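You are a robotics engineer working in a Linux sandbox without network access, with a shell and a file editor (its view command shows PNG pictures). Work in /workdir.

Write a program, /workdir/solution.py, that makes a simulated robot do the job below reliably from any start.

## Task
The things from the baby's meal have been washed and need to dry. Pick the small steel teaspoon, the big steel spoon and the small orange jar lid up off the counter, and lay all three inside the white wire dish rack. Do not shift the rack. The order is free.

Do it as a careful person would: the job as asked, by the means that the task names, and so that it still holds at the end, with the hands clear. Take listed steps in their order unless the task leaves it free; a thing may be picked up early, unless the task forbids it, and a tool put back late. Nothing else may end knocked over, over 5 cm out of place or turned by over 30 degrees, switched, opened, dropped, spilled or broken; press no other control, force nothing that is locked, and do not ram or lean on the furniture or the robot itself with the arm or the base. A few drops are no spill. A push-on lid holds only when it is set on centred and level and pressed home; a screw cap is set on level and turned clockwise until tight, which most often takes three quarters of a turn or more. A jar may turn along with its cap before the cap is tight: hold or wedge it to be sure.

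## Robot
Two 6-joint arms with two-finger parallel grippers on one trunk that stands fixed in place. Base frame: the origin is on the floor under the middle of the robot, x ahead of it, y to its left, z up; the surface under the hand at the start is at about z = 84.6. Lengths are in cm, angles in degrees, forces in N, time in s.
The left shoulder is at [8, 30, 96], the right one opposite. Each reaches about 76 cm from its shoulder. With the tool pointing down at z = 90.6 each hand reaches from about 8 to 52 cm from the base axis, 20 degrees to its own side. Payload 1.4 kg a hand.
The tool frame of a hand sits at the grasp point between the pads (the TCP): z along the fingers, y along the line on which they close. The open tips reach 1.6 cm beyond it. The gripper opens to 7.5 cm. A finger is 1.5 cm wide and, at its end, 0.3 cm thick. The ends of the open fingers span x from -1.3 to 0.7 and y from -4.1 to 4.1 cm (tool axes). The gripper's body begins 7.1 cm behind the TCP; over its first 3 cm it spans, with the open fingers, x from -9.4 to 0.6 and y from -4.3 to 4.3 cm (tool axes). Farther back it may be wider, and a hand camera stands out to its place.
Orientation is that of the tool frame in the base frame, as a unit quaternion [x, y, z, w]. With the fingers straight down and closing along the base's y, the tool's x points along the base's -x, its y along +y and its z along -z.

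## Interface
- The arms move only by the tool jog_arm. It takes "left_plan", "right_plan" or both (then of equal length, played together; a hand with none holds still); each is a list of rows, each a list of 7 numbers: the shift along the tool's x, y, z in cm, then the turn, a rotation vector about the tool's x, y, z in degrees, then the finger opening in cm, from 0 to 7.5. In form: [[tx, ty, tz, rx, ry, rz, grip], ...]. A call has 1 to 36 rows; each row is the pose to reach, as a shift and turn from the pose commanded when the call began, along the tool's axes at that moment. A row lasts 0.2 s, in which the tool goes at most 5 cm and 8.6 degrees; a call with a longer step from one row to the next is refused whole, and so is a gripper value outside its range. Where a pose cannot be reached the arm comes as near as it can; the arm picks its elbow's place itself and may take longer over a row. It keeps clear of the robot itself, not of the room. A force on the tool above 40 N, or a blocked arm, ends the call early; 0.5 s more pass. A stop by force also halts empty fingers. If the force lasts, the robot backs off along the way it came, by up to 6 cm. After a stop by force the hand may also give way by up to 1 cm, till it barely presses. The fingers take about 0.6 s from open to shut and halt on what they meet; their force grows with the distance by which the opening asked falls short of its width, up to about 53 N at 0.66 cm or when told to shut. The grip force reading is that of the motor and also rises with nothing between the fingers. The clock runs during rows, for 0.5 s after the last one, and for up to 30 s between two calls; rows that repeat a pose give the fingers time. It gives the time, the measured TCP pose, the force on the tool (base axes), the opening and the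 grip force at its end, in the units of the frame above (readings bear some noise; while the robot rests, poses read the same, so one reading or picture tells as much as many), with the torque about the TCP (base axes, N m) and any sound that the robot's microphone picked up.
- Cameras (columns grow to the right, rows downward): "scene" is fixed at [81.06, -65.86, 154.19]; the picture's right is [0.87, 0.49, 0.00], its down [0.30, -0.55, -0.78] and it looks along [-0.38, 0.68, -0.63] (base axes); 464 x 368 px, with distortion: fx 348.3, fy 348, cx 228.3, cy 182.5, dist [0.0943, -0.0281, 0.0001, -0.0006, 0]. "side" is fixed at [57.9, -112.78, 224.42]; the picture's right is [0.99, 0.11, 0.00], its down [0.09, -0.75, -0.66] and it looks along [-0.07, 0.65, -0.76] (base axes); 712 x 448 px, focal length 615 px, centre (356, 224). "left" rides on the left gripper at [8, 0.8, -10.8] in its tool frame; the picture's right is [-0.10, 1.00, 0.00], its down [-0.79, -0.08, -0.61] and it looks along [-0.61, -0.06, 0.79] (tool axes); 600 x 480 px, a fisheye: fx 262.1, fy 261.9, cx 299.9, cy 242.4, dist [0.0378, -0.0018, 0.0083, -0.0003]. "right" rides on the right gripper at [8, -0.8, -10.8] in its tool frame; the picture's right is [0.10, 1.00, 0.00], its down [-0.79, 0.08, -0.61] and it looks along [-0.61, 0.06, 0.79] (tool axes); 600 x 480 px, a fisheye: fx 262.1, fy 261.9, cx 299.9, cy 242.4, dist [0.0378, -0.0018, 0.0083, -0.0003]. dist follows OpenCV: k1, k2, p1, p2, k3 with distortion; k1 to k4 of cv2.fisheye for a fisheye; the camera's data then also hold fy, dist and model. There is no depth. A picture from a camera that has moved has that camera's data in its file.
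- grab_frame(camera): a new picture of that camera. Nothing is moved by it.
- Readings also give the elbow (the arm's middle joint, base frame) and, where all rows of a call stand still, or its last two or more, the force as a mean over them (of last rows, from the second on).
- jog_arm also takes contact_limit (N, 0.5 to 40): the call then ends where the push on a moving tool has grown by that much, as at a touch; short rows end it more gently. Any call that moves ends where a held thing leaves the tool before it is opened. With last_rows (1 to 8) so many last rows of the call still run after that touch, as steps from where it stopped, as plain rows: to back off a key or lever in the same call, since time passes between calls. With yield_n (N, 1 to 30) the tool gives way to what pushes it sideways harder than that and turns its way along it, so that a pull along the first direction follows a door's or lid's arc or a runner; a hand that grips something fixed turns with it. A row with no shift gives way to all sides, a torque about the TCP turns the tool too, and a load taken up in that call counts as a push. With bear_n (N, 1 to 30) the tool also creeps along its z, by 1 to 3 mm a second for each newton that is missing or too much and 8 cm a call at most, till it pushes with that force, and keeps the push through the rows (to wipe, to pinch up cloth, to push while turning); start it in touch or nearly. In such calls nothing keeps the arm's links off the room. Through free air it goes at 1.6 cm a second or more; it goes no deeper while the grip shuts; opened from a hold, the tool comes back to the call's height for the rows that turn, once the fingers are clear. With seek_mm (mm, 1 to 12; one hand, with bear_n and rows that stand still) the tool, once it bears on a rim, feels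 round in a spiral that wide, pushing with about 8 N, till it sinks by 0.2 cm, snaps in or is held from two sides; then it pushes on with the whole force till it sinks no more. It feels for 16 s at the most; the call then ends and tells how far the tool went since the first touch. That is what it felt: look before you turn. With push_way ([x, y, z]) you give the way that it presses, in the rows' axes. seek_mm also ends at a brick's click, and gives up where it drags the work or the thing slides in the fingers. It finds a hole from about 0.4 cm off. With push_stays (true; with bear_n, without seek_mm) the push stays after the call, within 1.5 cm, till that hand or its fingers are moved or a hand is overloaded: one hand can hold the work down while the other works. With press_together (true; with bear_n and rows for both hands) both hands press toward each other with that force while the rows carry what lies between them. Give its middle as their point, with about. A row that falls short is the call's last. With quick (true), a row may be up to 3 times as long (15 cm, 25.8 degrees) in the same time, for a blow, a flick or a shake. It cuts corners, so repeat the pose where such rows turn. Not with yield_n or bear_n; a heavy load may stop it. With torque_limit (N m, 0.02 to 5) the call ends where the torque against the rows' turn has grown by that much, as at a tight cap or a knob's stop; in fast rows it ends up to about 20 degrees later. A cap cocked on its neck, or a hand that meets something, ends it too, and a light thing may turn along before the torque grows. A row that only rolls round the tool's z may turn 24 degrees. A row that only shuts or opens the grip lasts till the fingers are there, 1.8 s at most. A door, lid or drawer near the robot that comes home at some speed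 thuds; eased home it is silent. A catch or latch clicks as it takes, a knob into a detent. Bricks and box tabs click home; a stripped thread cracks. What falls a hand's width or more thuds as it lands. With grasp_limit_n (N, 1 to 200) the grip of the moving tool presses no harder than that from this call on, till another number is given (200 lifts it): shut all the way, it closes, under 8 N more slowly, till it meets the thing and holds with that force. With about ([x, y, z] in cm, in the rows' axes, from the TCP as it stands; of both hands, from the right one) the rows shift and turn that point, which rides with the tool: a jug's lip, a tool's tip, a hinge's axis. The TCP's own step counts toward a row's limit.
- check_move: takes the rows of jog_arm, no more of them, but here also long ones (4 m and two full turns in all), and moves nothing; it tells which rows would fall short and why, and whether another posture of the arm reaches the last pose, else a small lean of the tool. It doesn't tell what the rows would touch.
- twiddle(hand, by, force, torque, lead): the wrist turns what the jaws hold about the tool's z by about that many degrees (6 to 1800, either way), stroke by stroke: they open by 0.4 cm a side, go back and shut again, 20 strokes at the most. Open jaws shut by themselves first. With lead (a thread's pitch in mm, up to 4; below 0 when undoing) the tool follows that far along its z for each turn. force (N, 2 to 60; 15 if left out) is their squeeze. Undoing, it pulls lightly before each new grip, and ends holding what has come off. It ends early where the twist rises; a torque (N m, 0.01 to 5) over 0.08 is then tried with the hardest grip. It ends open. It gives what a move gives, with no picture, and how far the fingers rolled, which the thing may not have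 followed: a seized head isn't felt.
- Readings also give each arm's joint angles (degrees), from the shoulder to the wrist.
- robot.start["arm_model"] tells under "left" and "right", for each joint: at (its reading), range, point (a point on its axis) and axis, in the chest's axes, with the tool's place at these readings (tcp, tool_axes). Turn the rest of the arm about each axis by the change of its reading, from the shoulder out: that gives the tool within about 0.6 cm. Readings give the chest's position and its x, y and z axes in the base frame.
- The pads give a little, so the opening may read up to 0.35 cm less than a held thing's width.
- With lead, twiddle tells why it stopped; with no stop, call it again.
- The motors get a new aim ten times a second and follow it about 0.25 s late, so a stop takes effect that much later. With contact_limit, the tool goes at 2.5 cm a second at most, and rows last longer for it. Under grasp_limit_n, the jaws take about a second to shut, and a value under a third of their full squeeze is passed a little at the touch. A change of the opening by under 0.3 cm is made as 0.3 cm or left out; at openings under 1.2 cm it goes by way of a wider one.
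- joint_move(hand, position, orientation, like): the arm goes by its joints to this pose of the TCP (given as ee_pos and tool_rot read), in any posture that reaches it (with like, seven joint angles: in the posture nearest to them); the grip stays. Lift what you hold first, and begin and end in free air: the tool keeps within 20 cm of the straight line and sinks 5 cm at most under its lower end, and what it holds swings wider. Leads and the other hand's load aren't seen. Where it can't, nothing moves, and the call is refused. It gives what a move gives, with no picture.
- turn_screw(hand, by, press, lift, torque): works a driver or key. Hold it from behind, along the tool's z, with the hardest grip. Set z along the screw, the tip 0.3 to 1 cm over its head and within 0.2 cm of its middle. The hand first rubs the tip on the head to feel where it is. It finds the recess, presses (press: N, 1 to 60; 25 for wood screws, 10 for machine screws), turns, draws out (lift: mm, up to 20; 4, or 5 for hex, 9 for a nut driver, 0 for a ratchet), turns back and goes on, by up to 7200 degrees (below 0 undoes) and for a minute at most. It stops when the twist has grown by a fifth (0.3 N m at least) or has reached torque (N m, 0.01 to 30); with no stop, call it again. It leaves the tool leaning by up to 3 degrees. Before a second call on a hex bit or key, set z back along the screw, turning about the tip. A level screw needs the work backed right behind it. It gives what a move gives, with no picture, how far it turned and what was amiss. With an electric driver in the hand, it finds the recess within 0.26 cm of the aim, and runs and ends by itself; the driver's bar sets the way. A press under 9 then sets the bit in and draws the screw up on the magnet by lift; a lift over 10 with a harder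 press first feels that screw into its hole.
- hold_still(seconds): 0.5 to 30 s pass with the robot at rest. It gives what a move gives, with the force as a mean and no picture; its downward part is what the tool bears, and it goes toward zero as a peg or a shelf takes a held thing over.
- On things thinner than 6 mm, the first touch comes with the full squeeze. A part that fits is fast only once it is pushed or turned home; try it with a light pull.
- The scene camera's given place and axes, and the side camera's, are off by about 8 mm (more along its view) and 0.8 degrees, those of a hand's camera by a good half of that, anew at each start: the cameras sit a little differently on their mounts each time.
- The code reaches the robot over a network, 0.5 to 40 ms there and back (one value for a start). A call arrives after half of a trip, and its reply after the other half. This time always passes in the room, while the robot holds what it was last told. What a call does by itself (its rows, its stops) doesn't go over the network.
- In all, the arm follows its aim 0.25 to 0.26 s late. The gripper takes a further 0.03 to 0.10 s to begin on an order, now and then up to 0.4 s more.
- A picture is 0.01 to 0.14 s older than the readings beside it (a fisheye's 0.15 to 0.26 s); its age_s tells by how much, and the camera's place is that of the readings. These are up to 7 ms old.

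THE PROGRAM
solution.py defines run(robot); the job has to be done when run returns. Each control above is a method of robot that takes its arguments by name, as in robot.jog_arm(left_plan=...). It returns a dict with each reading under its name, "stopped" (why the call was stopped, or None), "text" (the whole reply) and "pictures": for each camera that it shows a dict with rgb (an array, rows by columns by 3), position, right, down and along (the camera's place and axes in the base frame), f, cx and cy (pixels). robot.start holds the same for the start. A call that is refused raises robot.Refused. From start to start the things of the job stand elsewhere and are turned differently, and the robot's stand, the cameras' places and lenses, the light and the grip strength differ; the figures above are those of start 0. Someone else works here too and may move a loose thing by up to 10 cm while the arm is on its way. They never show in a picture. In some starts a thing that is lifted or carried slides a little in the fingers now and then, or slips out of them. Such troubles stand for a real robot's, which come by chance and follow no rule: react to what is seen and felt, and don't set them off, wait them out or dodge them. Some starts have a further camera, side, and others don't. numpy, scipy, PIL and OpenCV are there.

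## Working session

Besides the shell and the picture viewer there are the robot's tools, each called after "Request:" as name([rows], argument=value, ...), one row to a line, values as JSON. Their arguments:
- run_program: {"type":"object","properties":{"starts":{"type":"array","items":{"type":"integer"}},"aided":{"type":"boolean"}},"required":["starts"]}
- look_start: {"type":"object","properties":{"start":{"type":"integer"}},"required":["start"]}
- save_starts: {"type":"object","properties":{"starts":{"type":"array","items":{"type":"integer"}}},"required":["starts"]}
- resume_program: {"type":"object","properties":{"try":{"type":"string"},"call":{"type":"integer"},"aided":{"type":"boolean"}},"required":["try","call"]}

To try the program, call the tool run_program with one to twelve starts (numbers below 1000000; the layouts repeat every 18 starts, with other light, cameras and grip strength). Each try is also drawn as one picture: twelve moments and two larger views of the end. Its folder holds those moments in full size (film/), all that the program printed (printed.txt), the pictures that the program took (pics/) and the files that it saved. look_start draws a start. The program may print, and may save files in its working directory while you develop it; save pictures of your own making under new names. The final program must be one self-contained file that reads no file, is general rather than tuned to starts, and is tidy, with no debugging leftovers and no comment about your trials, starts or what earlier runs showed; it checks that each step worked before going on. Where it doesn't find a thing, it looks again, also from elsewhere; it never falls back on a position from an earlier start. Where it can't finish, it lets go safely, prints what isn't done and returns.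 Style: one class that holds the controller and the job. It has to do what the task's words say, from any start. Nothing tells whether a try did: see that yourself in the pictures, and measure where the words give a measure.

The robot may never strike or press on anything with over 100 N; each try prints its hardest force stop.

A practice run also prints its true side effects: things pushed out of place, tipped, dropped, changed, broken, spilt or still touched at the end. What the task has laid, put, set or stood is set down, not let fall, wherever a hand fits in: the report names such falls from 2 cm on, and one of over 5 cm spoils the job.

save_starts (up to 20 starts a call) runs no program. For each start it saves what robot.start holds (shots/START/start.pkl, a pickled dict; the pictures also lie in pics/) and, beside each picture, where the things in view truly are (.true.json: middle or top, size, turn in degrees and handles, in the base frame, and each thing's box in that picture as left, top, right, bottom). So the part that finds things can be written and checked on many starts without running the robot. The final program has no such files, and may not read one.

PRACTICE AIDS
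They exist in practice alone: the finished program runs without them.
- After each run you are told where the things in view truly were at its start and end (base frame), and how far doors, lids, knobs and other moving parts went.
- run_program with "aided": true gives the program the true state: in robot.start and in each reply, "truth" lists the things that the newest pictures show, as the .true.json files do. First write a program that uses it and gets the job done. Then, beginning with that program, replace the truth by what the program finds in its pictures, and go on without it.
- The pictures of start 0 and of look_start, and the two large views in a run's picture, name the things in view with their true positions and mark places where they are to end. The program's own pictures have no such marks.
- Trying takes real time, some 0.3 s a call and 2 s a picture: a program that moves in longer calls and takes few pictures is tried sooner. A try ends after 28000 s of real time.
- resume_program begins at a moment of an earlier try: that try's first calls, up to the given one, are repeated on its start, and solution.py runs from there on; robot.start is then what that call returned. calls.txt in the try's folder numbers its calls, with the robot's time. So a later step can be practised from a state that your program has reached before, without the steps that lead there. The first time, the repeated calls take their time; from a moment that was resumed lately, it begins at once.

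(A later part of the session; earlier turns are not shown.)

```bash
cd /workdir && wc -l src/* && cat src/80_job.py
```

```text
  143 src/10_geom.py
  151 src/20_rack.py
  202 src/30_things.py
   51 src/40_arm.py
   41 src/45_hand.py
  118 src/50_room.py
   51 src/55_counter.py
  160 src/60_plan.py
  421 src/80_job.py
 1338 total
# ---------------------------------------------------------------- the job

COUNTER_HEIGHT = 85.0
ORDER = ("spoon", "teaspoon", "lid")
GRIP_FORCE = {"spoon": 28, "teaspoon": 28, "lid": 18}
HELD_WIDTH = {"spoon": (0.08, 1.6), "teaspoon": (0.06, 1.3), "lid": (4.2, 5.6)}
DEAD_BAND = np.array([0.18, 0.7, 0.5, 0.25, 0.25, 0.32])
FAST, SLOW, CREEP = 3.2, 1.6, 0.6
HOVER = 2.4
FOUND, TRACKED = 0.42, 0.3
MOST_STEPS, MOST_PICKS, MOST_SEARCHES = 60, 12, 3
# spread of the errors: the rack's pose, then for each arm its root's place and its joints' offsets
ERROR_SPREAD = np.r_[1.3, 1.3, 1.0, 0.3, 0.3, 0.9, np.tile([0.7, 0.7, 0.7, 1, 1, 2.2, 2.2, 2.2, 2.2], 2)]
# hand poses in the base frame: x, y, height over the counter, yaw, tilt and lean
PARKED = {"right": (36, -36, 27, -5, 55, 0), "left": (34, 42, 27, 0, 55, 0)}
# pairs of poses to look from; over the rack, y counts from the rack's middle
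OVER_COUNTER = ((("right", (42, -27, 17, 5, 12, 0)), ("right", (46, -12, 17, 25, 21, 0))),
                (("right", (47, -14, 17, 70, 10, -18)), ("right", (46, -30, 19, -20, 15, 0))),
                (("left", (46, 36, 19, -20, 15, 0)), ("left", (46, 4, 19, -60, 25, 10))))
OVER_RACK = ((("left", (47, 2, 18, -70, 0, 20)), ("left", (47, -4, 18, -15, 15, 0))),
             (("left", (46, -2, 18, 70, -5, -18)), ("right", (45, -14, 18, -50, -25, 25))))


class DishRackJob:
    """Drives both arms and does the job. A step that goes wrong raises RuntimeError and is taken up anew."""

    def __init__(self, robot):
        self.robot, self.reading = robot, robot.start
        self.rng = np.random.default_rng(0)
        self.arms = {name: self.new_arm(name, k) for k, name in enumerate(("right", "left"))}
        self.rack = self.error = self.covariance = self.counter = None
        self.places = {}
        self.doubted, self.set_down, self.hard_to_see = set(), set(), set()
        self.picks, self.refusals, self.vain_searches = (dict.fromkeys(ORDER, 0) for _ in range(3))
        self.kept_free = np.zeros((0, 3))

    def new_arm(self, name, index):
        points = np.array(self.reading["arm_model"][name]["point"])
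        arm = SimpleNamespace(
            name=name, told_root=pose(place=np.r_[points[0, :2], points[1, 2]] + self.reading["chest position"]),
            errors=np.r_[0:6, 6 + 9 * index:15 + 9 * index], width=self.reading[name + "_gripper_width"],
            load=None, held=None, goal=None, berth=None, parked=False)
        arm.opening = min(arm.width, 7.5)
        arm.command = arm.seen_at = self.joints(arm)
        arm.mount = inv(forward(arm.told_root, arm.command)) @ read_view(self.reading["pictures"][name]).eye
        return arm

    # ------------------------------------------------------------ moving

    def joints(self, arm):
        swing, shoulder, _, elbow, pitch, yaw, roll = self.reading[arm.name + "_joint angles"]
        mirror = -1 if arm.name == "left" else 1
        return np.array([mirror * swing, shoulder, elbow, pitch, mirror * (90 - yaw), mirror * roll])

    def follow(self, arm, postures, pace, rest=2, **options):
        """Goes through the postures, each joint's command leading by what its friction takes."""
        here = self.joints(arm)
        lead = np.clip(arm.command - here, -4 * DEAD_BAND, 4 * DEAD_BAND)
        commands = [here + lead]
        for q in postures:
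            way = np.sign(q - here) * (np.abs(q - here) > 0.07)
            lead = np.where(way == 0, lead, way * np.maximum(way * lead, 0.7 * DEAD_BAND))
            step = to_six(inv(forward(arm.told_root, commands[-1])) @ forward(arm.told_root, q + lead))
            count = int(max(norm(step[:3]), norm(step[3:]) / 2, np.abs(q - here).max() / 2) / pace) + 1
            commands += list(np.linspace(commands[-1], q + lead, count + 1)[1:])
            here = q
        commands += commands[-1:] * rest
        for first in range(0, len(commands) - 1, 36):
            self.jog(arm, np.array(commands[first:first + 37]), **options)

    def jog(self, arm, commands, **options):
        poses = forward(arm.told_root, commands)
        rows = np.c_[to_six(inv(poses[0]) @ poses[1:]), np.full(len(poses) - 1, arm.opening)]
        self.reading = self.robot.jog_arm(**{arm.name + "_plan": rows.tolist()}, **options)
        stopped = self.reading["stopped"]
        arm.command = self.joints(arm) if stopped else commands[-1]
        arm.width, arm.parked = self.reading[arm.name + "_gripper_width"], False
        if arm.load and not self.holds(arm, arm.load):
            name, arm.load = arm.load, None
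            self.places[name] = flat(spot_of(self.tool(arm) @ arm.held), ground_at(self.tool(arm)))
            raise RuntimeError(f"the {name} slipped out of the hand")
        if stopped:
            raise RuntimeError(f"the {arm.name} arm was stopped: {stopped}")

    def holds(self, arm, name):
        low, high = HELD_WIDTH[name]
        return low < arm.width < high

    def grip(self, arm, opening, force=200):
        arm.opening = opening
        self.follow(arm, [], SLOW, rest=8, grasp_limit_n=force)

    def tool(self, arm):
        return tool_at(arm, self.joints(arm))

    def miss(self, arm, q):
        """How far the tool is from a posture's pose; its height counts for less."""
        tool, wanted = self.tool(arm), tool_at(arm, q)
        return max(norm((tool - wanted)[:3, 3] * [1, 1, 0.25]), norm(to_six(inv(tool) @ wanted)[3:]) / 12)

    def settle(self, arm, q, within):
        for _ in range(4):
            if self.miss(arm, q) > within:
                self.follow(arm, [q], SLOW)
        if self.miss(arm, q) > 1:
            raise RuntimeError(f"the {arm.name} hand does not get to its place")

    def lower(self, arm, tool, press):
        """Creeps down to a pose and by press beyond it; gives how far above the pose the tool stays."""
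        for _ in range(2):
            self.follow(arm, [self.above(arm, tool, -press)], CREEP)
            left = (self.tool(arm) - tool)[2, 3]
            if not 0.3 - press / 2 < left < 1.2:
                break
        return left

    def above(self, arm, tool, height=HOVER):
        """The posture from which the shoulder alone lowers the tool by height to the given pose."""
        return joints_for(arm, tool) + SHOULDER_UP * np.degrees(height / norm((tool - arm.root)[:2, 3]))

    def rise(self, arm):
        others = self.obstacles()
        if sweep(arm, self.joints(arm), others)[1] < CRUISE_HEIGHT - 1.5:
            self.follow(arm, way_up(arm, self.joints(arm), others), SLOW)

    def travel(self, arm, q):
        """Goes through free air to a posture, with the other arm out of the way."""
        for other in self.arms.values():
            if other is not arm:
                self.park(other)
        self.rise(arm)
        self.follow(arm, way_across(arm, self.joints(arm), q, self.obstacles()), FAST)

    def park(self, arm):
        if not arm.parked:
            self.rise(arm)
            self.follow(arm, way_across(arm, self.joints(arm), self.posture(arm, PARKED[arm.name]), self.obstacles()), FAST)
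            arm.parked = True

    def posture(self, arm, numbers):
        x, y, height, *angles = numbers
        tool = pose(hand_rotation(*angles), (x, y, self.rack[2, 3] + height))
        return np.clip(inverse(arm.told_root, tool), JOINT_LOW + 4, JOINT_HIGH)

    def obstacles(self, *besides):
        """Points on all that the hand has to keep off, but for the rack and the things named."""
        points = [moved(place, SHAPES[name].balls[:, :3]) for name, place in self.places.items() if name not in besides]
        return cKDTree(np.vstack([self.kept_free, *points, *([self.counter.clutter] if self.counter else [])]))

    # ------------------------------------------------------------ seeing

    def picture(self, camera):
        return read_view(self.robot.grab_frame(camera=camera)["pictures"][camera])

    def locate_rack(self, counter_height):
        """Finds the rack with a fixed camera, and starts the arms' error model from that."""
        for camera in [name for name in ("scene", "side", "scene") if name in self.robot.start["pictures"]]:
            view = self.picture(camera)
            fit = find_rack(view, counter_height)
            if fit:
                rack = view.eye @ inv(fit.eye)
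                self.rack = flat(spot_of(rack), rack[2, 3])
                self.covariance = np.diag(ERROR_SPREAD ** 2)
                self.set_error(np.zeros(len(ERROR_SPREAD)))
                return
        raise RuntimeError("the dish rack does not show")

    def set_error(self, error):
        self.error = error
        for arm in self.arms.values():
            own = error[arm.errors]
            arm.root, arm.offset = from_six(own[:6]) @ inv(self.rack) @ arm.told_root @ pose(place=own[6:9]), own[9:]

    def look(self, arm):
        """A hand camera's view. Where the rack shows in it, a Kalman step corrects the arm's errors."""
        view, q, error = self.picture(arm.name), self.joints(arm), self.error
        view.free = open_pixels(view, arm.mount, arm.width)
        eyes = []
        for nudge in np.r_[1e-3 * np.eye(len(error)), [0 * error]]:
            self.set_error(error + nudge)
            eyes.append(self.tool(arm) @ arm.mount)
        view.eye = eyes.pop()
        slope = to_six(inv(view.eye) @ np.array(eyes)).T / 1e-3
        drift = np.zeros(len(error))
        drift[arm.errors[6:]] = np.repeat([0.2, 0.45], [3, 6]) * min(0.4 + norm(q - arm.seen_at) / 60, 1)
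        covariance = self.covariance + np.diag(drift ** 2)
        expected = slope @ covariance @ slope.T
        fit = register(view, expected, self.rng)
        view.registered = fit is not None
        if fit:
            noise = inv(fit.information + 0.1 * np.eye(6)) + np.diag(np.repeat([0.03, 0.1], 3) ** 2)
            gain = covariance @ slope.T @ inv(expected + noise)
            self.set_error(error + gain @ to_six(inv(view.eye) @ fit.eye))
            self.covariance, arm.seen_at, view.eye = covariance - gain @ slope @ covariance, q, fit.eye
        return prepare(view)

    def look_from(self, hand, numbers):
        arm = self.arms[hand]
        arm.opening = 0
        self.travel(arm, self.posture(arm, numbers))
        return self.look(arm)

    def alone(self, name, views):
        """The views with the other known things blanked out."""
        for other, place in self.places.items():
            if other != name and other not in self.doubted:
                views = [without(view, other, place) for view in views]
        return views

    def find(self, name, views, middle):
        """Looks for a thing in some views, where it is thought to be and elsewhere."""
        views, before = self.alone(name, views), self.places.get(name)
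        place, merit = search(name, views, middle, 32, self.rng)
        if before is not None:
            near, near_merit = track(name, views, before, np.array([1, 1, 14]), self.rng)
            if near_merit + FOUND - TRACKED > merit:
                place, merit = near, near_merit + FOUND - TRACKED
        if merit > FOUND:
            if before is None or apart(name, place, before) > 1:
                self.hard_to_see.discard(name)
            self.places[name] = place
            self.doubted.discard(name)

    def survey(self):
        """Looks for the things whose place is in doubt, from one pair of poses after another."""
        over_rack = [[(hand, np.add(numbers, (0, self.rack[1, 3], 0, 0, 0, 0))) for hand, numbers in pair] for pair in OVER_RACK]
        pairs = [OVER_COUNTER[0], over_rack[0], OVER_COUNTER[1], over_rack[1], OVER_COUNTER[2]]
        if any(name in self.places and ground_at(self.places[name]) for name in self.doubted):
            pairs = over_rack + list(OVER_COUNTER)
        counter_views = None
        for pair in pairs:
            if self.doubted:
                views = [self.look_from(hand, numbers) for hand, numbers in pair]
                counter_views = views if pair is OVER_COUNTER[0] else counter_views
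                middle = moved(inv(self.rack), [(numbers[0] + 10, numbers[1], 0) for _, numbers in pair]).mean(0)[:2]
                for name in [name for name in ORDER if name in self.doubted]:
                    self.find(name, views, middle)
        for name in self.doubted:
            self.places.pop(name, None)
            self.vain_searches[name] += 1
        self.doubted.clear()
        if counter_views and any(not ground_at(place) for place in self.places.values()):
            self.counter = map_counter(counter_views, self.places)

    def confirm(self, name, view):
        """Corrects a thing's place by a view from just above it; raises if it is not there any more."""
        views, before = self.alone(name, [view]), self.places[name]
        place, merit = track(name, views, before, np.array([0.6, 0.6, 3]), self.rng)
        other, other_merit = search(name, views, before[:2, 3], 12, self.rng)
        elsewhere = other_merit > max(merit + 0.12, FOUND) and apart(name, other, place) > 1.5
        if merit > TRACKED and not elsewhere:
            self.places[name] = place
        elif name not in self.hard_to_see:
            self.hard_to_see.add(name)
            raise RuntimeError(f"the {name} does not show where it was")

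    # ------------------------------------------------------------ handling

    def options(self, name, others):
        """Ways to do a thing's next carry, the simpler ones first, each with the berth in the rack it leads to."""
        place, rack = self.places[name], rack_goal(name)
        arms = sorted(self.arms.values(), key=lambda arm: norm((place - arm.root)[:2, 3]))
        able = [arm for arm in arms if arm is arms[0] or norm((place - arm.root)[:2, 3]) < REACH]
        for arm in able:
            plan, cost = plan_direct(arm, name, place, rack, others, self.rng)
            yield SimpleNamespace(cost=cost, arm=arm, plan=plan, goal=rack, berth=plan[BERTH])
        for second in arms[::-1] if self.counter else ():
            counter = counter_goal(self.counter, name)
            plan, onward, cost = plan_relay(arms[0], second, name, place, counter, others, self.rng)
            if plan is not None:
                cost += 0.25 + 0.15 * min(self.picks[name], 4) + 0.3 * (second is arms[0])
                yield SimpleNamespace(cost=cost, arm=arms[0], plan=plan, goal=counter, berth=onward[BERTH])

    def choose(self, name, others):
        """The cheapest way to carry a thing; the search goes on for as long as all are risky."""
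        found = []
        for good_enough in (0.9, 1.3, 1.8, np.inf):
            for option in self.options(name, others):
                found.append(option)
                if option.cost < 0.3:
                    break
            best = min(found, key=lambda option: option.cost)
            if best.cost < good_enough:
                return best

    def pick(self, name):
        """Goes over a thing, looks at it again from close by, grips it and lifts it."""
        if name == "lid":
            self.kept_free = np.zeros((0, 3))
        others = self.obstacles(name)
        chosen = self.choose(name, others)
        arm, plan = chosen.arm, chosen.plan
        if chosen.cost > 4:
            self.refusals[name] += 1
            raise RuntimeError(f"there is no safe way to take the {name}")
        self.picks[name] += 1

        def target():
            place = self.places[name]
            return (flat([*place[:2, 3], plan[2]], place[2, 3]) if name == "lid" else place) @ grasp_pose(name, plan[HOLD])

        self.rise(arm)
        arm.opening = arm.width = PICK_OPENING[name]
        self.travel(arm, way_up(arm, self.above(arm, target()), others)[-1])
        self.look(arm)
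        plan = adjusted(lambda plans: carry_cost(arm, name, chosen.goal, plans, others), plan, search_step(name), self.rng)
        self.follow(arm, way_up(arm, self.above(arm, target()), others)[::-1], SLOW)
        for _ in range(2):
            self.confirm(name, self.look(arm))
            off = self.miss(arm, self.above(arm, target()))
            self.settle(arm, self.above(arm, target()), 0.2)
            if off < 0.8:
                break
        landed = self.lower(arm, target(), 0.3) < 0.9
        if landed:
            self.grip(arm, 0, GRIP_FORCE[name])
        if not (landed and self.holds(arm, name)):
            self.grip(arm, PICK_OPENING[name])
            self.follow(arm, [self.above(arm, target())], SLOW)
            raise RuntimeError(f"the fingers missed the {name}")
        del self.places[name]
        self.set_down.discard(name)
        self.hard_to_see.discard(name)
        arm.load, arm.held, arm.goal, arm.berth = name, inv(grasp_pose(name, plan[HOLD])), chosen.goal, plan[BERTH]
        self.rise(arm)

    def lay(self, arm):
        """Carries the held thing to its berth, sets it down and lets go of it."""
        name, others, grasp = arm.load, self.obstacles(), inv(arm.held)
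        berth, arm.berth, step = arm.berth, None, search_step(name)[BERTH]

        def cost(berths):
            return arm.goal.cost(berths[:, :3]) + berth_cost(arm, name, berths, grasp, others)

        def target():
            return berth_pose(name, berth, grasp) @ grasp

        if berth is None:
            arm.goal = counter_goal(self.counter, name) if self.counter else arm.goal
            berth, _ = cheapest(cost, random_berths(arm.goal, 7000, self.rng), step, self.rng)
        self.travel(arm, way_up(arm, self.above(arm, target()), others)[-1])
        self.look(arm)
        berth = adjusted(cost, berth, step, self.rng)
        self.follow(arm, way_up(arm, self.above(arm, target()), others)[::-1], SLOW)
        self.look(arm)
        self.settle(arm, self.above(arm, target()), 0.25)
        if self.lower(arm, target(), 0) > 1.2:
            raise RuntimeError(f"the {name} does not get down to its place")
        arm.load = None
        self.places[name] = flat(berth[:3], ground_at(flat(berth[:3])))
        self.grip(arm, RELEASE_OPENING[name])
        self.set_down.add(name)
        self.follow(arm, [self.above(arm, target())], CREEP)
        self.rise(arm)

    def in_rack(self, name):
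        return name in self.places and self.places[name][2, 3] > 1 and ground_at(self.places[name]) > 0

    def step(self):
        """Does what is due next, and tells whether there was anything."""
        loaded = [arm for arm in self.arms.values() if arm.load]
        due = [name for name in ORDER if name in self.places and not (self.in_rack(name) and name in self.set_down)
               and self.picks[name] + 4 * self.refusals[name] < MOST_PICKS]
        if not (loaded or due):
            self.doubted.update(name for name in ORDER if name not in self.places and self.vain_searches[name] < MOST_SEARCHES)
        if loaded:
            self.lay(loaded[0])
        elif self.doubted:
            self.survey()
        elif due:
            name = min(due, key=self.refusals.get)
            if "lid" in due and name != "lid" and not len(self.kept_free):
                self.keep_seat_free()
            self.doubted.add(name)
            self.pick(name)
        else:
            return False
        return True

    def keep_seat_free(self):
        """Marks the lid's place in the rack, so that no spoon is laid there."""
        berth = self.choose("lid", self.obstacles(*ORDER)).berth
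        self.kept_free = moved(flat(berth[:3], RACK_FLOOR), SHAPES["lid"].balls[:, :3] * [1.6, 1.6, 1])

    def begin(self):
        """Lifts the hands, finds the rack and measures where the hand cameras sit."""
        for arm in self.arms.values():
            start = forward(arm.told_root, self.joints(arm))[:3, 3]
            heights = np.linspace(start[2], max(start[2], COUNTER_HEIGHT + 19), 7)[1:]
            tilts = np.interp(heights - COUNTER_HEIGHT, [5, 12, 19], [0, 3, 14])
            tools = pose(hand_rotation(0, tilts), grid([start[0]], [start[1]], heights))
            self.follow(arm, np.clip(inverse(arm.told_root, tools), JOINT_LOW, JOINT_HIGH), FAST)
        self.rack = pose(place=(0, 0, COUNTER_HEIGHT))
        for arm in self.arms.values():
            arm.opening = 7.5
            for aside in (0, 12, -12):
                self.follow(arm, [self.posture(arm, np.add(PARKED[arm.name], (0, 0, 0, aside, 0, 0)))], FAST)
                shift = mount_shift(self.picture(arm.name), arm.mount, arm.width)
                if shift is not None:
                    arm.mount = pose(place=shift) @ arm.mount
                    break
            arm.parked = True
        self.locate_rack(COUNTER_HEIGHT)

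    def run(self):
        self.begin()
        for _ in range(MOST_STEPS):
            try:
                if not self.step():
                    break
            except RuntimeError as trouble:
                print(trouble)
        for arm in self.arms.values():
            self.park(arm)
        for name in ORDER:
            if not self.in_rack(name):
                print(f"not done: the {name} is not in the rack")


def run(robot):
    DishRackJob(robot).run()
```

```bash
cd /workdir && cat src/10_geom* src/20_rack* 
```

```text
"""Lays the teaspoon, the big spoon and the orange jar lid in the wire dish rack.

The rack's wires are the common reference: every picture is registered on them, which gives
the counter's plane and the true pose of a hand. Unless said otherwise, places are in the rack's
frame (x along it, y across it, z up from the counter), lengths in cm and angles in degrees.
"""
from types import SimpleNamespace

import cv2
import numpy as np
from numpy.linalg import inv, norm
from scipy.spatial import cKDTree
from scipy.spatial.transform import Rotation

# ---------------------------------------------------------------- geometry


def unit(v):
    return v / (norm(v, axis=-1, keepdims=True) + 1e-12)


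def pose(rotation=np.eye(3), place=(0, 0, 0)):
    """A 4 x 4 transform, or a stack of them."""
    rotation, place = np.asarray(rotation, float), np.asarray(place, float)
    out = np.zeros(np.broadcast_shapes(rotation.shape[:-2], place.shape[:-1]) + (4, 4))
    out[..., :3, :3], out[..., :3, 3], out[..., 3, 3] = rotation, place, 1
    return out


def turn(axis, angle):
    """Rotation matrices about the axis 0, 1 or 2."""
    angle = np.radians(angle)
    i, j = (axis + 1) % 3, (axis + 2) % 3
    out = np.zeros(np.shape(angle) + (3, 3))
    out[..., axis, axis] = 1
    out[..., i, i] = out[..., j, j] = np.cos(angle)
    out[..., j, i], out[..., i, j] = np.sin(angle), -np.sin(angle)
    return out


def from_six(six):
    """The transform for a shift and a rotation vector."""
    six = np.asarray(six, float)
    return pose(Rotation.from_rotvec(six[..., 3:], degrees=True).as_matrix(), six[..., :3])


def to_six(transform):
    vector = Rotation.from_matrix(transform[..., :3, :3]).as_rotvec(degrees=True)
    return np.concatenate([transform[..., :3, 3], vector], -1)


def flat(spot, height=0.0):
    """The transform of something that lies level at x, y and heading."""
    spot = np.asarray(spot, float)
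    return pose(turn(2, spot[..., 2]), np.stack([spot[..., 0], spot[..., 1], 0 * spot[..., 0] + height], -1))


def spot_of(place):
    return np.r_[place[:2, 3], np.degrees(np.arctan2(place[1, 0], place[0, 0]))]


def moved(transform, points):
    """Rows of points under a transform, or under each of a stack."""
    return np.asarray(points) @ np.swapaxes(transform[..., :3, :3], -1, -2) + transform[..., None, :3, 3]


def grid(*axes):
    return np.stack(np.meshgrid(*axes, indexing="ij"), -1).reshape(-1, len(axes)).astype(float)


def climb(score, seeds, spread, rng, rounds=8, children=24, shrink=0.7):
    """Random local search from each seed at once; gives the peaks and their scores, best first."""
    best = np.array(seeds, float)
    for k in range(rounds):
        trial = best[:, None] + rng.normal(size=(len(best), children, best.shape[1])) * spread * shrink ** k
        trial[:, 0] = best
        value = score(trial.reshape(-1, best.shape[1])).reshape(len(best), children)
        best = trial[np.arange(len(best)), value.argmax(1)]
    order = np.argsort(-value.max(1))
    return best[order], value.max(1)[order]


# ---------------------------------------------------------------- cameras


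def read_view(picture):
    """A picture with its lens; eye is the camera's pose in the base frame as the robot tells it."""
    axes = np.c_[picture["right"], picture["down"], picture["along"]]
    rgb = np.asarray(picture["rgb"], np.float32) / 255
    return SimpleNamespace(
        rgb=rgb, eye=pose(Rotation.from_matrix(axes).as_matrix(), picture["position"]),
        focal=np.array([picture["f"], picture.get("fy", picture["f"])]),
        centre=np.array([picture["cx"], picture["cy"]]),
        dist=np.array(picture.get("dist", np.zeros(5)), float),
        fisheye=picture.get("model") == "fisheye", free=np.ones(rgb.shape[:2], np.float32))


def pixels(view, points):
    """Where points, given in the camera's frame, show in the picture."""
    x, y, z, k = points[..., 0], points[..., 1], points[..., 2], view.dist
    if view.fisheye:
        r = np.hypot(x, y) + 1e-9
        angle = np.minimum(np.arctan2(r, z), 1.7)
        a2 = angle * angle
        gain = angle * (1 + a2 * (k[0] + a2 * (k[1] + a2 * (k[2] + a2 * k[3])))) / r
        u, v = x * gain, y * gain
    else:
        x, y = x / np.maximum(z, 1e-3), y / np.maximum(z, 1e-3)
        r2 = np.minimum(x * x + y * y, 1.0)
        gain = 1 + r2 * (k[0] + r2 * (k[1] + r2 * k[4]))
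        u = x * gain + 2 * k[2] * x * y + k[3] * (r2 + 2 * x * x)
        v = y * gain + 2 * k[3] * x * y + k[2] * (r2 + 2 * y * y)
    return np.stack([u, v], -1) * view.focal + view.centre


def rays(view, uv):
    """The directions of pixels in the camera's frame."""
    flat_uv = ((np.asarray(uv, float) - view.centre) / view.focal).reshape(-1, 1, 2)
    undistort = cv2.fisheye.undistortPoints if view.fisheye else cv2.undistortPoints
    return unit(np.c_[undistort(flat_uv, np.eye(3), view.dist)[:, 0], np.ones(len(flat_uv))])


def project(view, points):
    return pixels(view, (points - view.eye[:3, 3]) @ view.eye[:3, :3])


def sample(image, uv):
    """The image's values at any array of pixel places; zero outside."""
    count = uv[..., 0].size
    places = np.zeros((-(-count // 1024) * 1024, 2), np.float32)
    places[:count] = np.clip(uv.reshape(-1, 2), -9, 9999)
    out = cv2.remap(image, places.reshape(-1, 1024, 2), None, cv2.INTER_LINEAR)
    return out.reshape((-1,) + image.shape[2:])[:count].reshape(uv.shape[:-1] + image.shape[2:])


def blur(image, sigma):
    return cv2.GaussianBlur(image, (0, 0), sigma)


def disc(size):
    return cv2.getStructuringElement(cv2.MORPH_ELLIPSE, (size, size))


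# ---------------------------------------------------------------- the rack

# half length, half width, height and wire radius of the three loops
LOOPS = ((18.65, 14.15, 12.15, 0.35), (18.47, 13.97, 7.28, 0.2), (18.11, 13.62, 2.15, 0.28))
CORNER = 1.9
CROSS_WIRES = np.r_[15.5, 12.5, np.arange(8.5, -16, -3)]
LONG_WIRES = (-7.95, -0.28, 8.98)
HOOP_SPAN, HOOP_TOP = (-0.5, 9.45), 9.4
RACK_FLOOR = 2.3


def rack_model():
    """Points along the rack's wires, with the wire's direction and radius at each."""
    parts = []

    def wire(a, b, count, radius):
        a, b = np.array(a, float), np.array(b, float)
        points = a + np.outer((np.arange(count) + 0.5) / count, b - a)
        parts.append(np.c_[points, np.tile([*unit(b - a), radius], (count, 1))])

    for x, y, z, radius in LOOPS:
        for s in (1, -1):
            wire((CORNER - x, s * y, z), (x - CORNER, s * y, z), 28, radius)
            wire((s * x, CORNER - y, z), (s * x, y - CORNER, z), 24, radius)
            for t in (1, -1):
                arc = [(s * (x - CORNER + CORNER * np.cos(a)), t * (y - CORNER + CORNER * np.sin(a)), z)
                       for a in np.linspace(0, np.pi / 2, 5)]
                for a, b in zip(arc, arc[1:]):
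                    wire(a, b, 1, radius)
    for x in CROSS_WIRES:
        wire((x, -12, 2.13), (x, 12, 2.13), 16, 0.18)
        for s in (1, -1):
            wire((x, s * 13.5, 3), (x, s * 14.1, 11.5), 6, 0.18)
    near, far = HOOP_SPAN
    for x in CROSS_WIRES[2:] + 0.4:
        wire((x, near + 1.5, HOOP_TOP), (x, far - 1.5, HOOP_TOP), 6, 0.16)
        wire((x, near, 2.5), (x, near + 0.4, 6.5), 3, 0.16)
        wire((x, far, 2.5), (x, far - 0.4, 6.5), 3, 0.16)
    for y in LONG_WIRES:
        wire((-17, y, 1.85), (17, y, 1.85), 26, 0.2)
    rows = np.vstack(parts)
    return SimpleNamespace(points=rows[:, :3], along=rows[:, 3:6], radius=rows[:, 6])


WIRES = rack_model()


def whiteness(view):
    white = np.sqrt(view.rgb.min(2))
    return white / np.percentile(white, 99)


def wire_likeness(view):
    """A map that is high on thin white lines and about zero on average."""
    lines = cv2.morphologyEx(blur(whiteness(view), 0.6), cv2.MORPH_TOPHAT, disc(17 if view.fisheye else 7))
    lines = np.clip(lines, 0.03, 0.22) * view.free
    return (blur(lines, 1.8 if view.fisheye else 1.0) - blur(lines, 7)) * view.free


def wire_offsets(view, white, eye, reach):
    """For each model point: whether it is in view, whether a wire shows near it, and where."""
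    local = moved(inv(eye), WIRES.points)
    uv = pixels(view, local)
    tangent = unit(pixels(view, local + 0.1 * WIRES.along @ eye[:3, :3]) - uv)
    normal = np.c_[-tangent[:, 1], tangent[:, 0]]
    half = WIRES.radius * view.focal[0] / norm(local, axis=1)
    steps = np.linspace(-reach, reach, int(reach * 8) + 1)

    def profile(side):
        return sample(white, uv[:, None] + (steps + side[:, None])[..., None] * normal[:, None])

    middle = (profile(0 * half) + profile(0.6 * half) + profile(-0.6 * half)) / 3
    left, right = profile(half + 1.5), profile(-half - 1.5)
    ridge = middle - (left + right) / 2
    rows, peak = np.arange(len(uv)), (ridge * np.exp(-0.5 * (steps / reach) ** 2)).argmax(1)
    for _ in range(3):
        peak = np.clip(peak, 1, len(steps) - 2)
        peak += np.argmax([ridge[rows, peak + k] for k in (-1, 0, 1)], 0) - 1
    shown = sample(view.free, uv) > 0.99
    found = shown & (peak > 0) & (peak < len(steps) - 1)
    found &= ((middle - np.maximum(left, right))[rows, peak] > 0.04)
    found &= np.abs(left - right)[rows, peak] < 0.7 * ridge[rows, peak]
    return shown, found, uv + steps[peak, None] * normal, normal


def snap_to_wires(view, white, eye):
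    """Refines a camera's pose on the wires; gives it with the share and count of points that fit."""
    for reach in np.array([3, 2.5, 2, 1.5, 1.5]) * (1.6 if view.fisheye else 1):
        shown, found, uv, normal = wire_offsets(view, white, eye, reach)
        if found.sum() < 30:
            return SimpleNamespace(eye=eye, share=0.0, count=0, information=np.zeros((6, 6)))
        nudged = eye @ from_six(np.r_[np.zeros((1, 6)), 1e-3 * np.eye(6)])
        miss = ((pixels(view, moved(inv(nudged), WIRES.points[found])) - uv[found]) * normal[found]).sum(-1)
        miss, slope, step = miss[0], (miss[1:] - miss[0]).T / 1e-3, np.zeros(6)
        for _ in range(5):
            weight = 1 / (1 + ((miss + slope @ step) / (reach / 4)) ** 2)
            information = slope.T @ (slope * weight[:, None])
            step = -np.linalg.solve(information + 0.3 * np.eye(6), slope.T @ (weight * miss))
        eye = eye @ from_six(step)
    count = int((np.abs(miss + slope @ step) < (0.9 if view.fisheye else 0.6)).sum())
    return SimpleNamespace(eye=eye, share=count / shown.sum(), count=count, information=information)


def register(view, covariance, rng):
    """The camera's true pose near view.eye, found on the rack's wires; None if they do not show."""
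    shown = sample(view.free, project(view, WIRES.points)) > 0.5
    if shown.sum() < 120:
        return None
    points = WIRES.points[shown][::max(1, shown.sum() // 220)]
    likeness, white = wire_likeness(view), whiteness(view)

    def score(six):
        local = moved(inv(view.eye @ from_six(six)), points).astype(np.float32)
        return sample(likeness, pixels(view, local)).sum(1)

    for count, width in ((1500, 1.0), (8000, 1.5), (20000, 1.5)):
        trial = rng.multivariate_normal(np.zeros(6), covariance, count) * width
        peaks, _ = climb(score, trial[np.argsort(-score(trial))[:count // 130]], np.repeat([0.35, 0.7], 3), rng,
                         rounds=10, children=40, shrink=0.85)
        fit = max((snap_to_wires(view, white, view.eye @ from_six(six)) for six in peaks[:6]), key=lambda f: f.count)
        fit = snap_to_wires(view, white, fit.eye)
        if fit.share > 0.45 and fit.count > 70:
            return fit
    return None


def find_rack(view, counter):
    """Searches a fixed camera's picture for the rack; gives the fit of the camera's pose to it, or None."""
    cell, half = 0.5, 50
    xs, ys = np.arange(5, 110, cell), np.arange(-70, 80, cell)
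    likeness, white = wire_likeness(view), whiteness(view)
    layers = []
    for z in (2.1, LOOPS[1][2], HOOP_TOP, LOOPS[0][2]):
        plan = sample(likeness, project(view, grid(xs, ys, [counter + z]))).reshape(len(xs), len(ys))
        layers.append((blur(plan, 0.7), WIRES.points[np.abs(WIRES.points[:, 2] - z) < 0.3]))
    guesses = []
    for heading in range(0, 360, 2):
        total = 0
        for plan, points in layers:
            stencil = np.zeros((2 * half + 1, 2 * half + 1), np.float32)
            cells = np.rint(points @ turn(2, heading).T / cell).astype(int) + half
            stencil[cells[:, 0], cells[:, 1]] = 1
            total = total + cv2.matchTemplate(plan, stencil, cv2.TM_CCORR)
        i, j = np.unravel_index(total.argmax(), total.shape)
        guesses.append((total[i, j], xs[i + half], ys[j + half], heading))
    fits = [snap_to_wires(view, white, inv(flat([x, y, heading + flip], counter)) @ view.eye)
            for _, x, y, heading in sorted(guesses, reverse=True)[:6] for flip in (0, 180)]
    fit = snap_to_wires(view, white, max(fits, key=lambda f: f.count).eye)
    return fit if fit.share > 0.27 and fit.count > 200 else None
```

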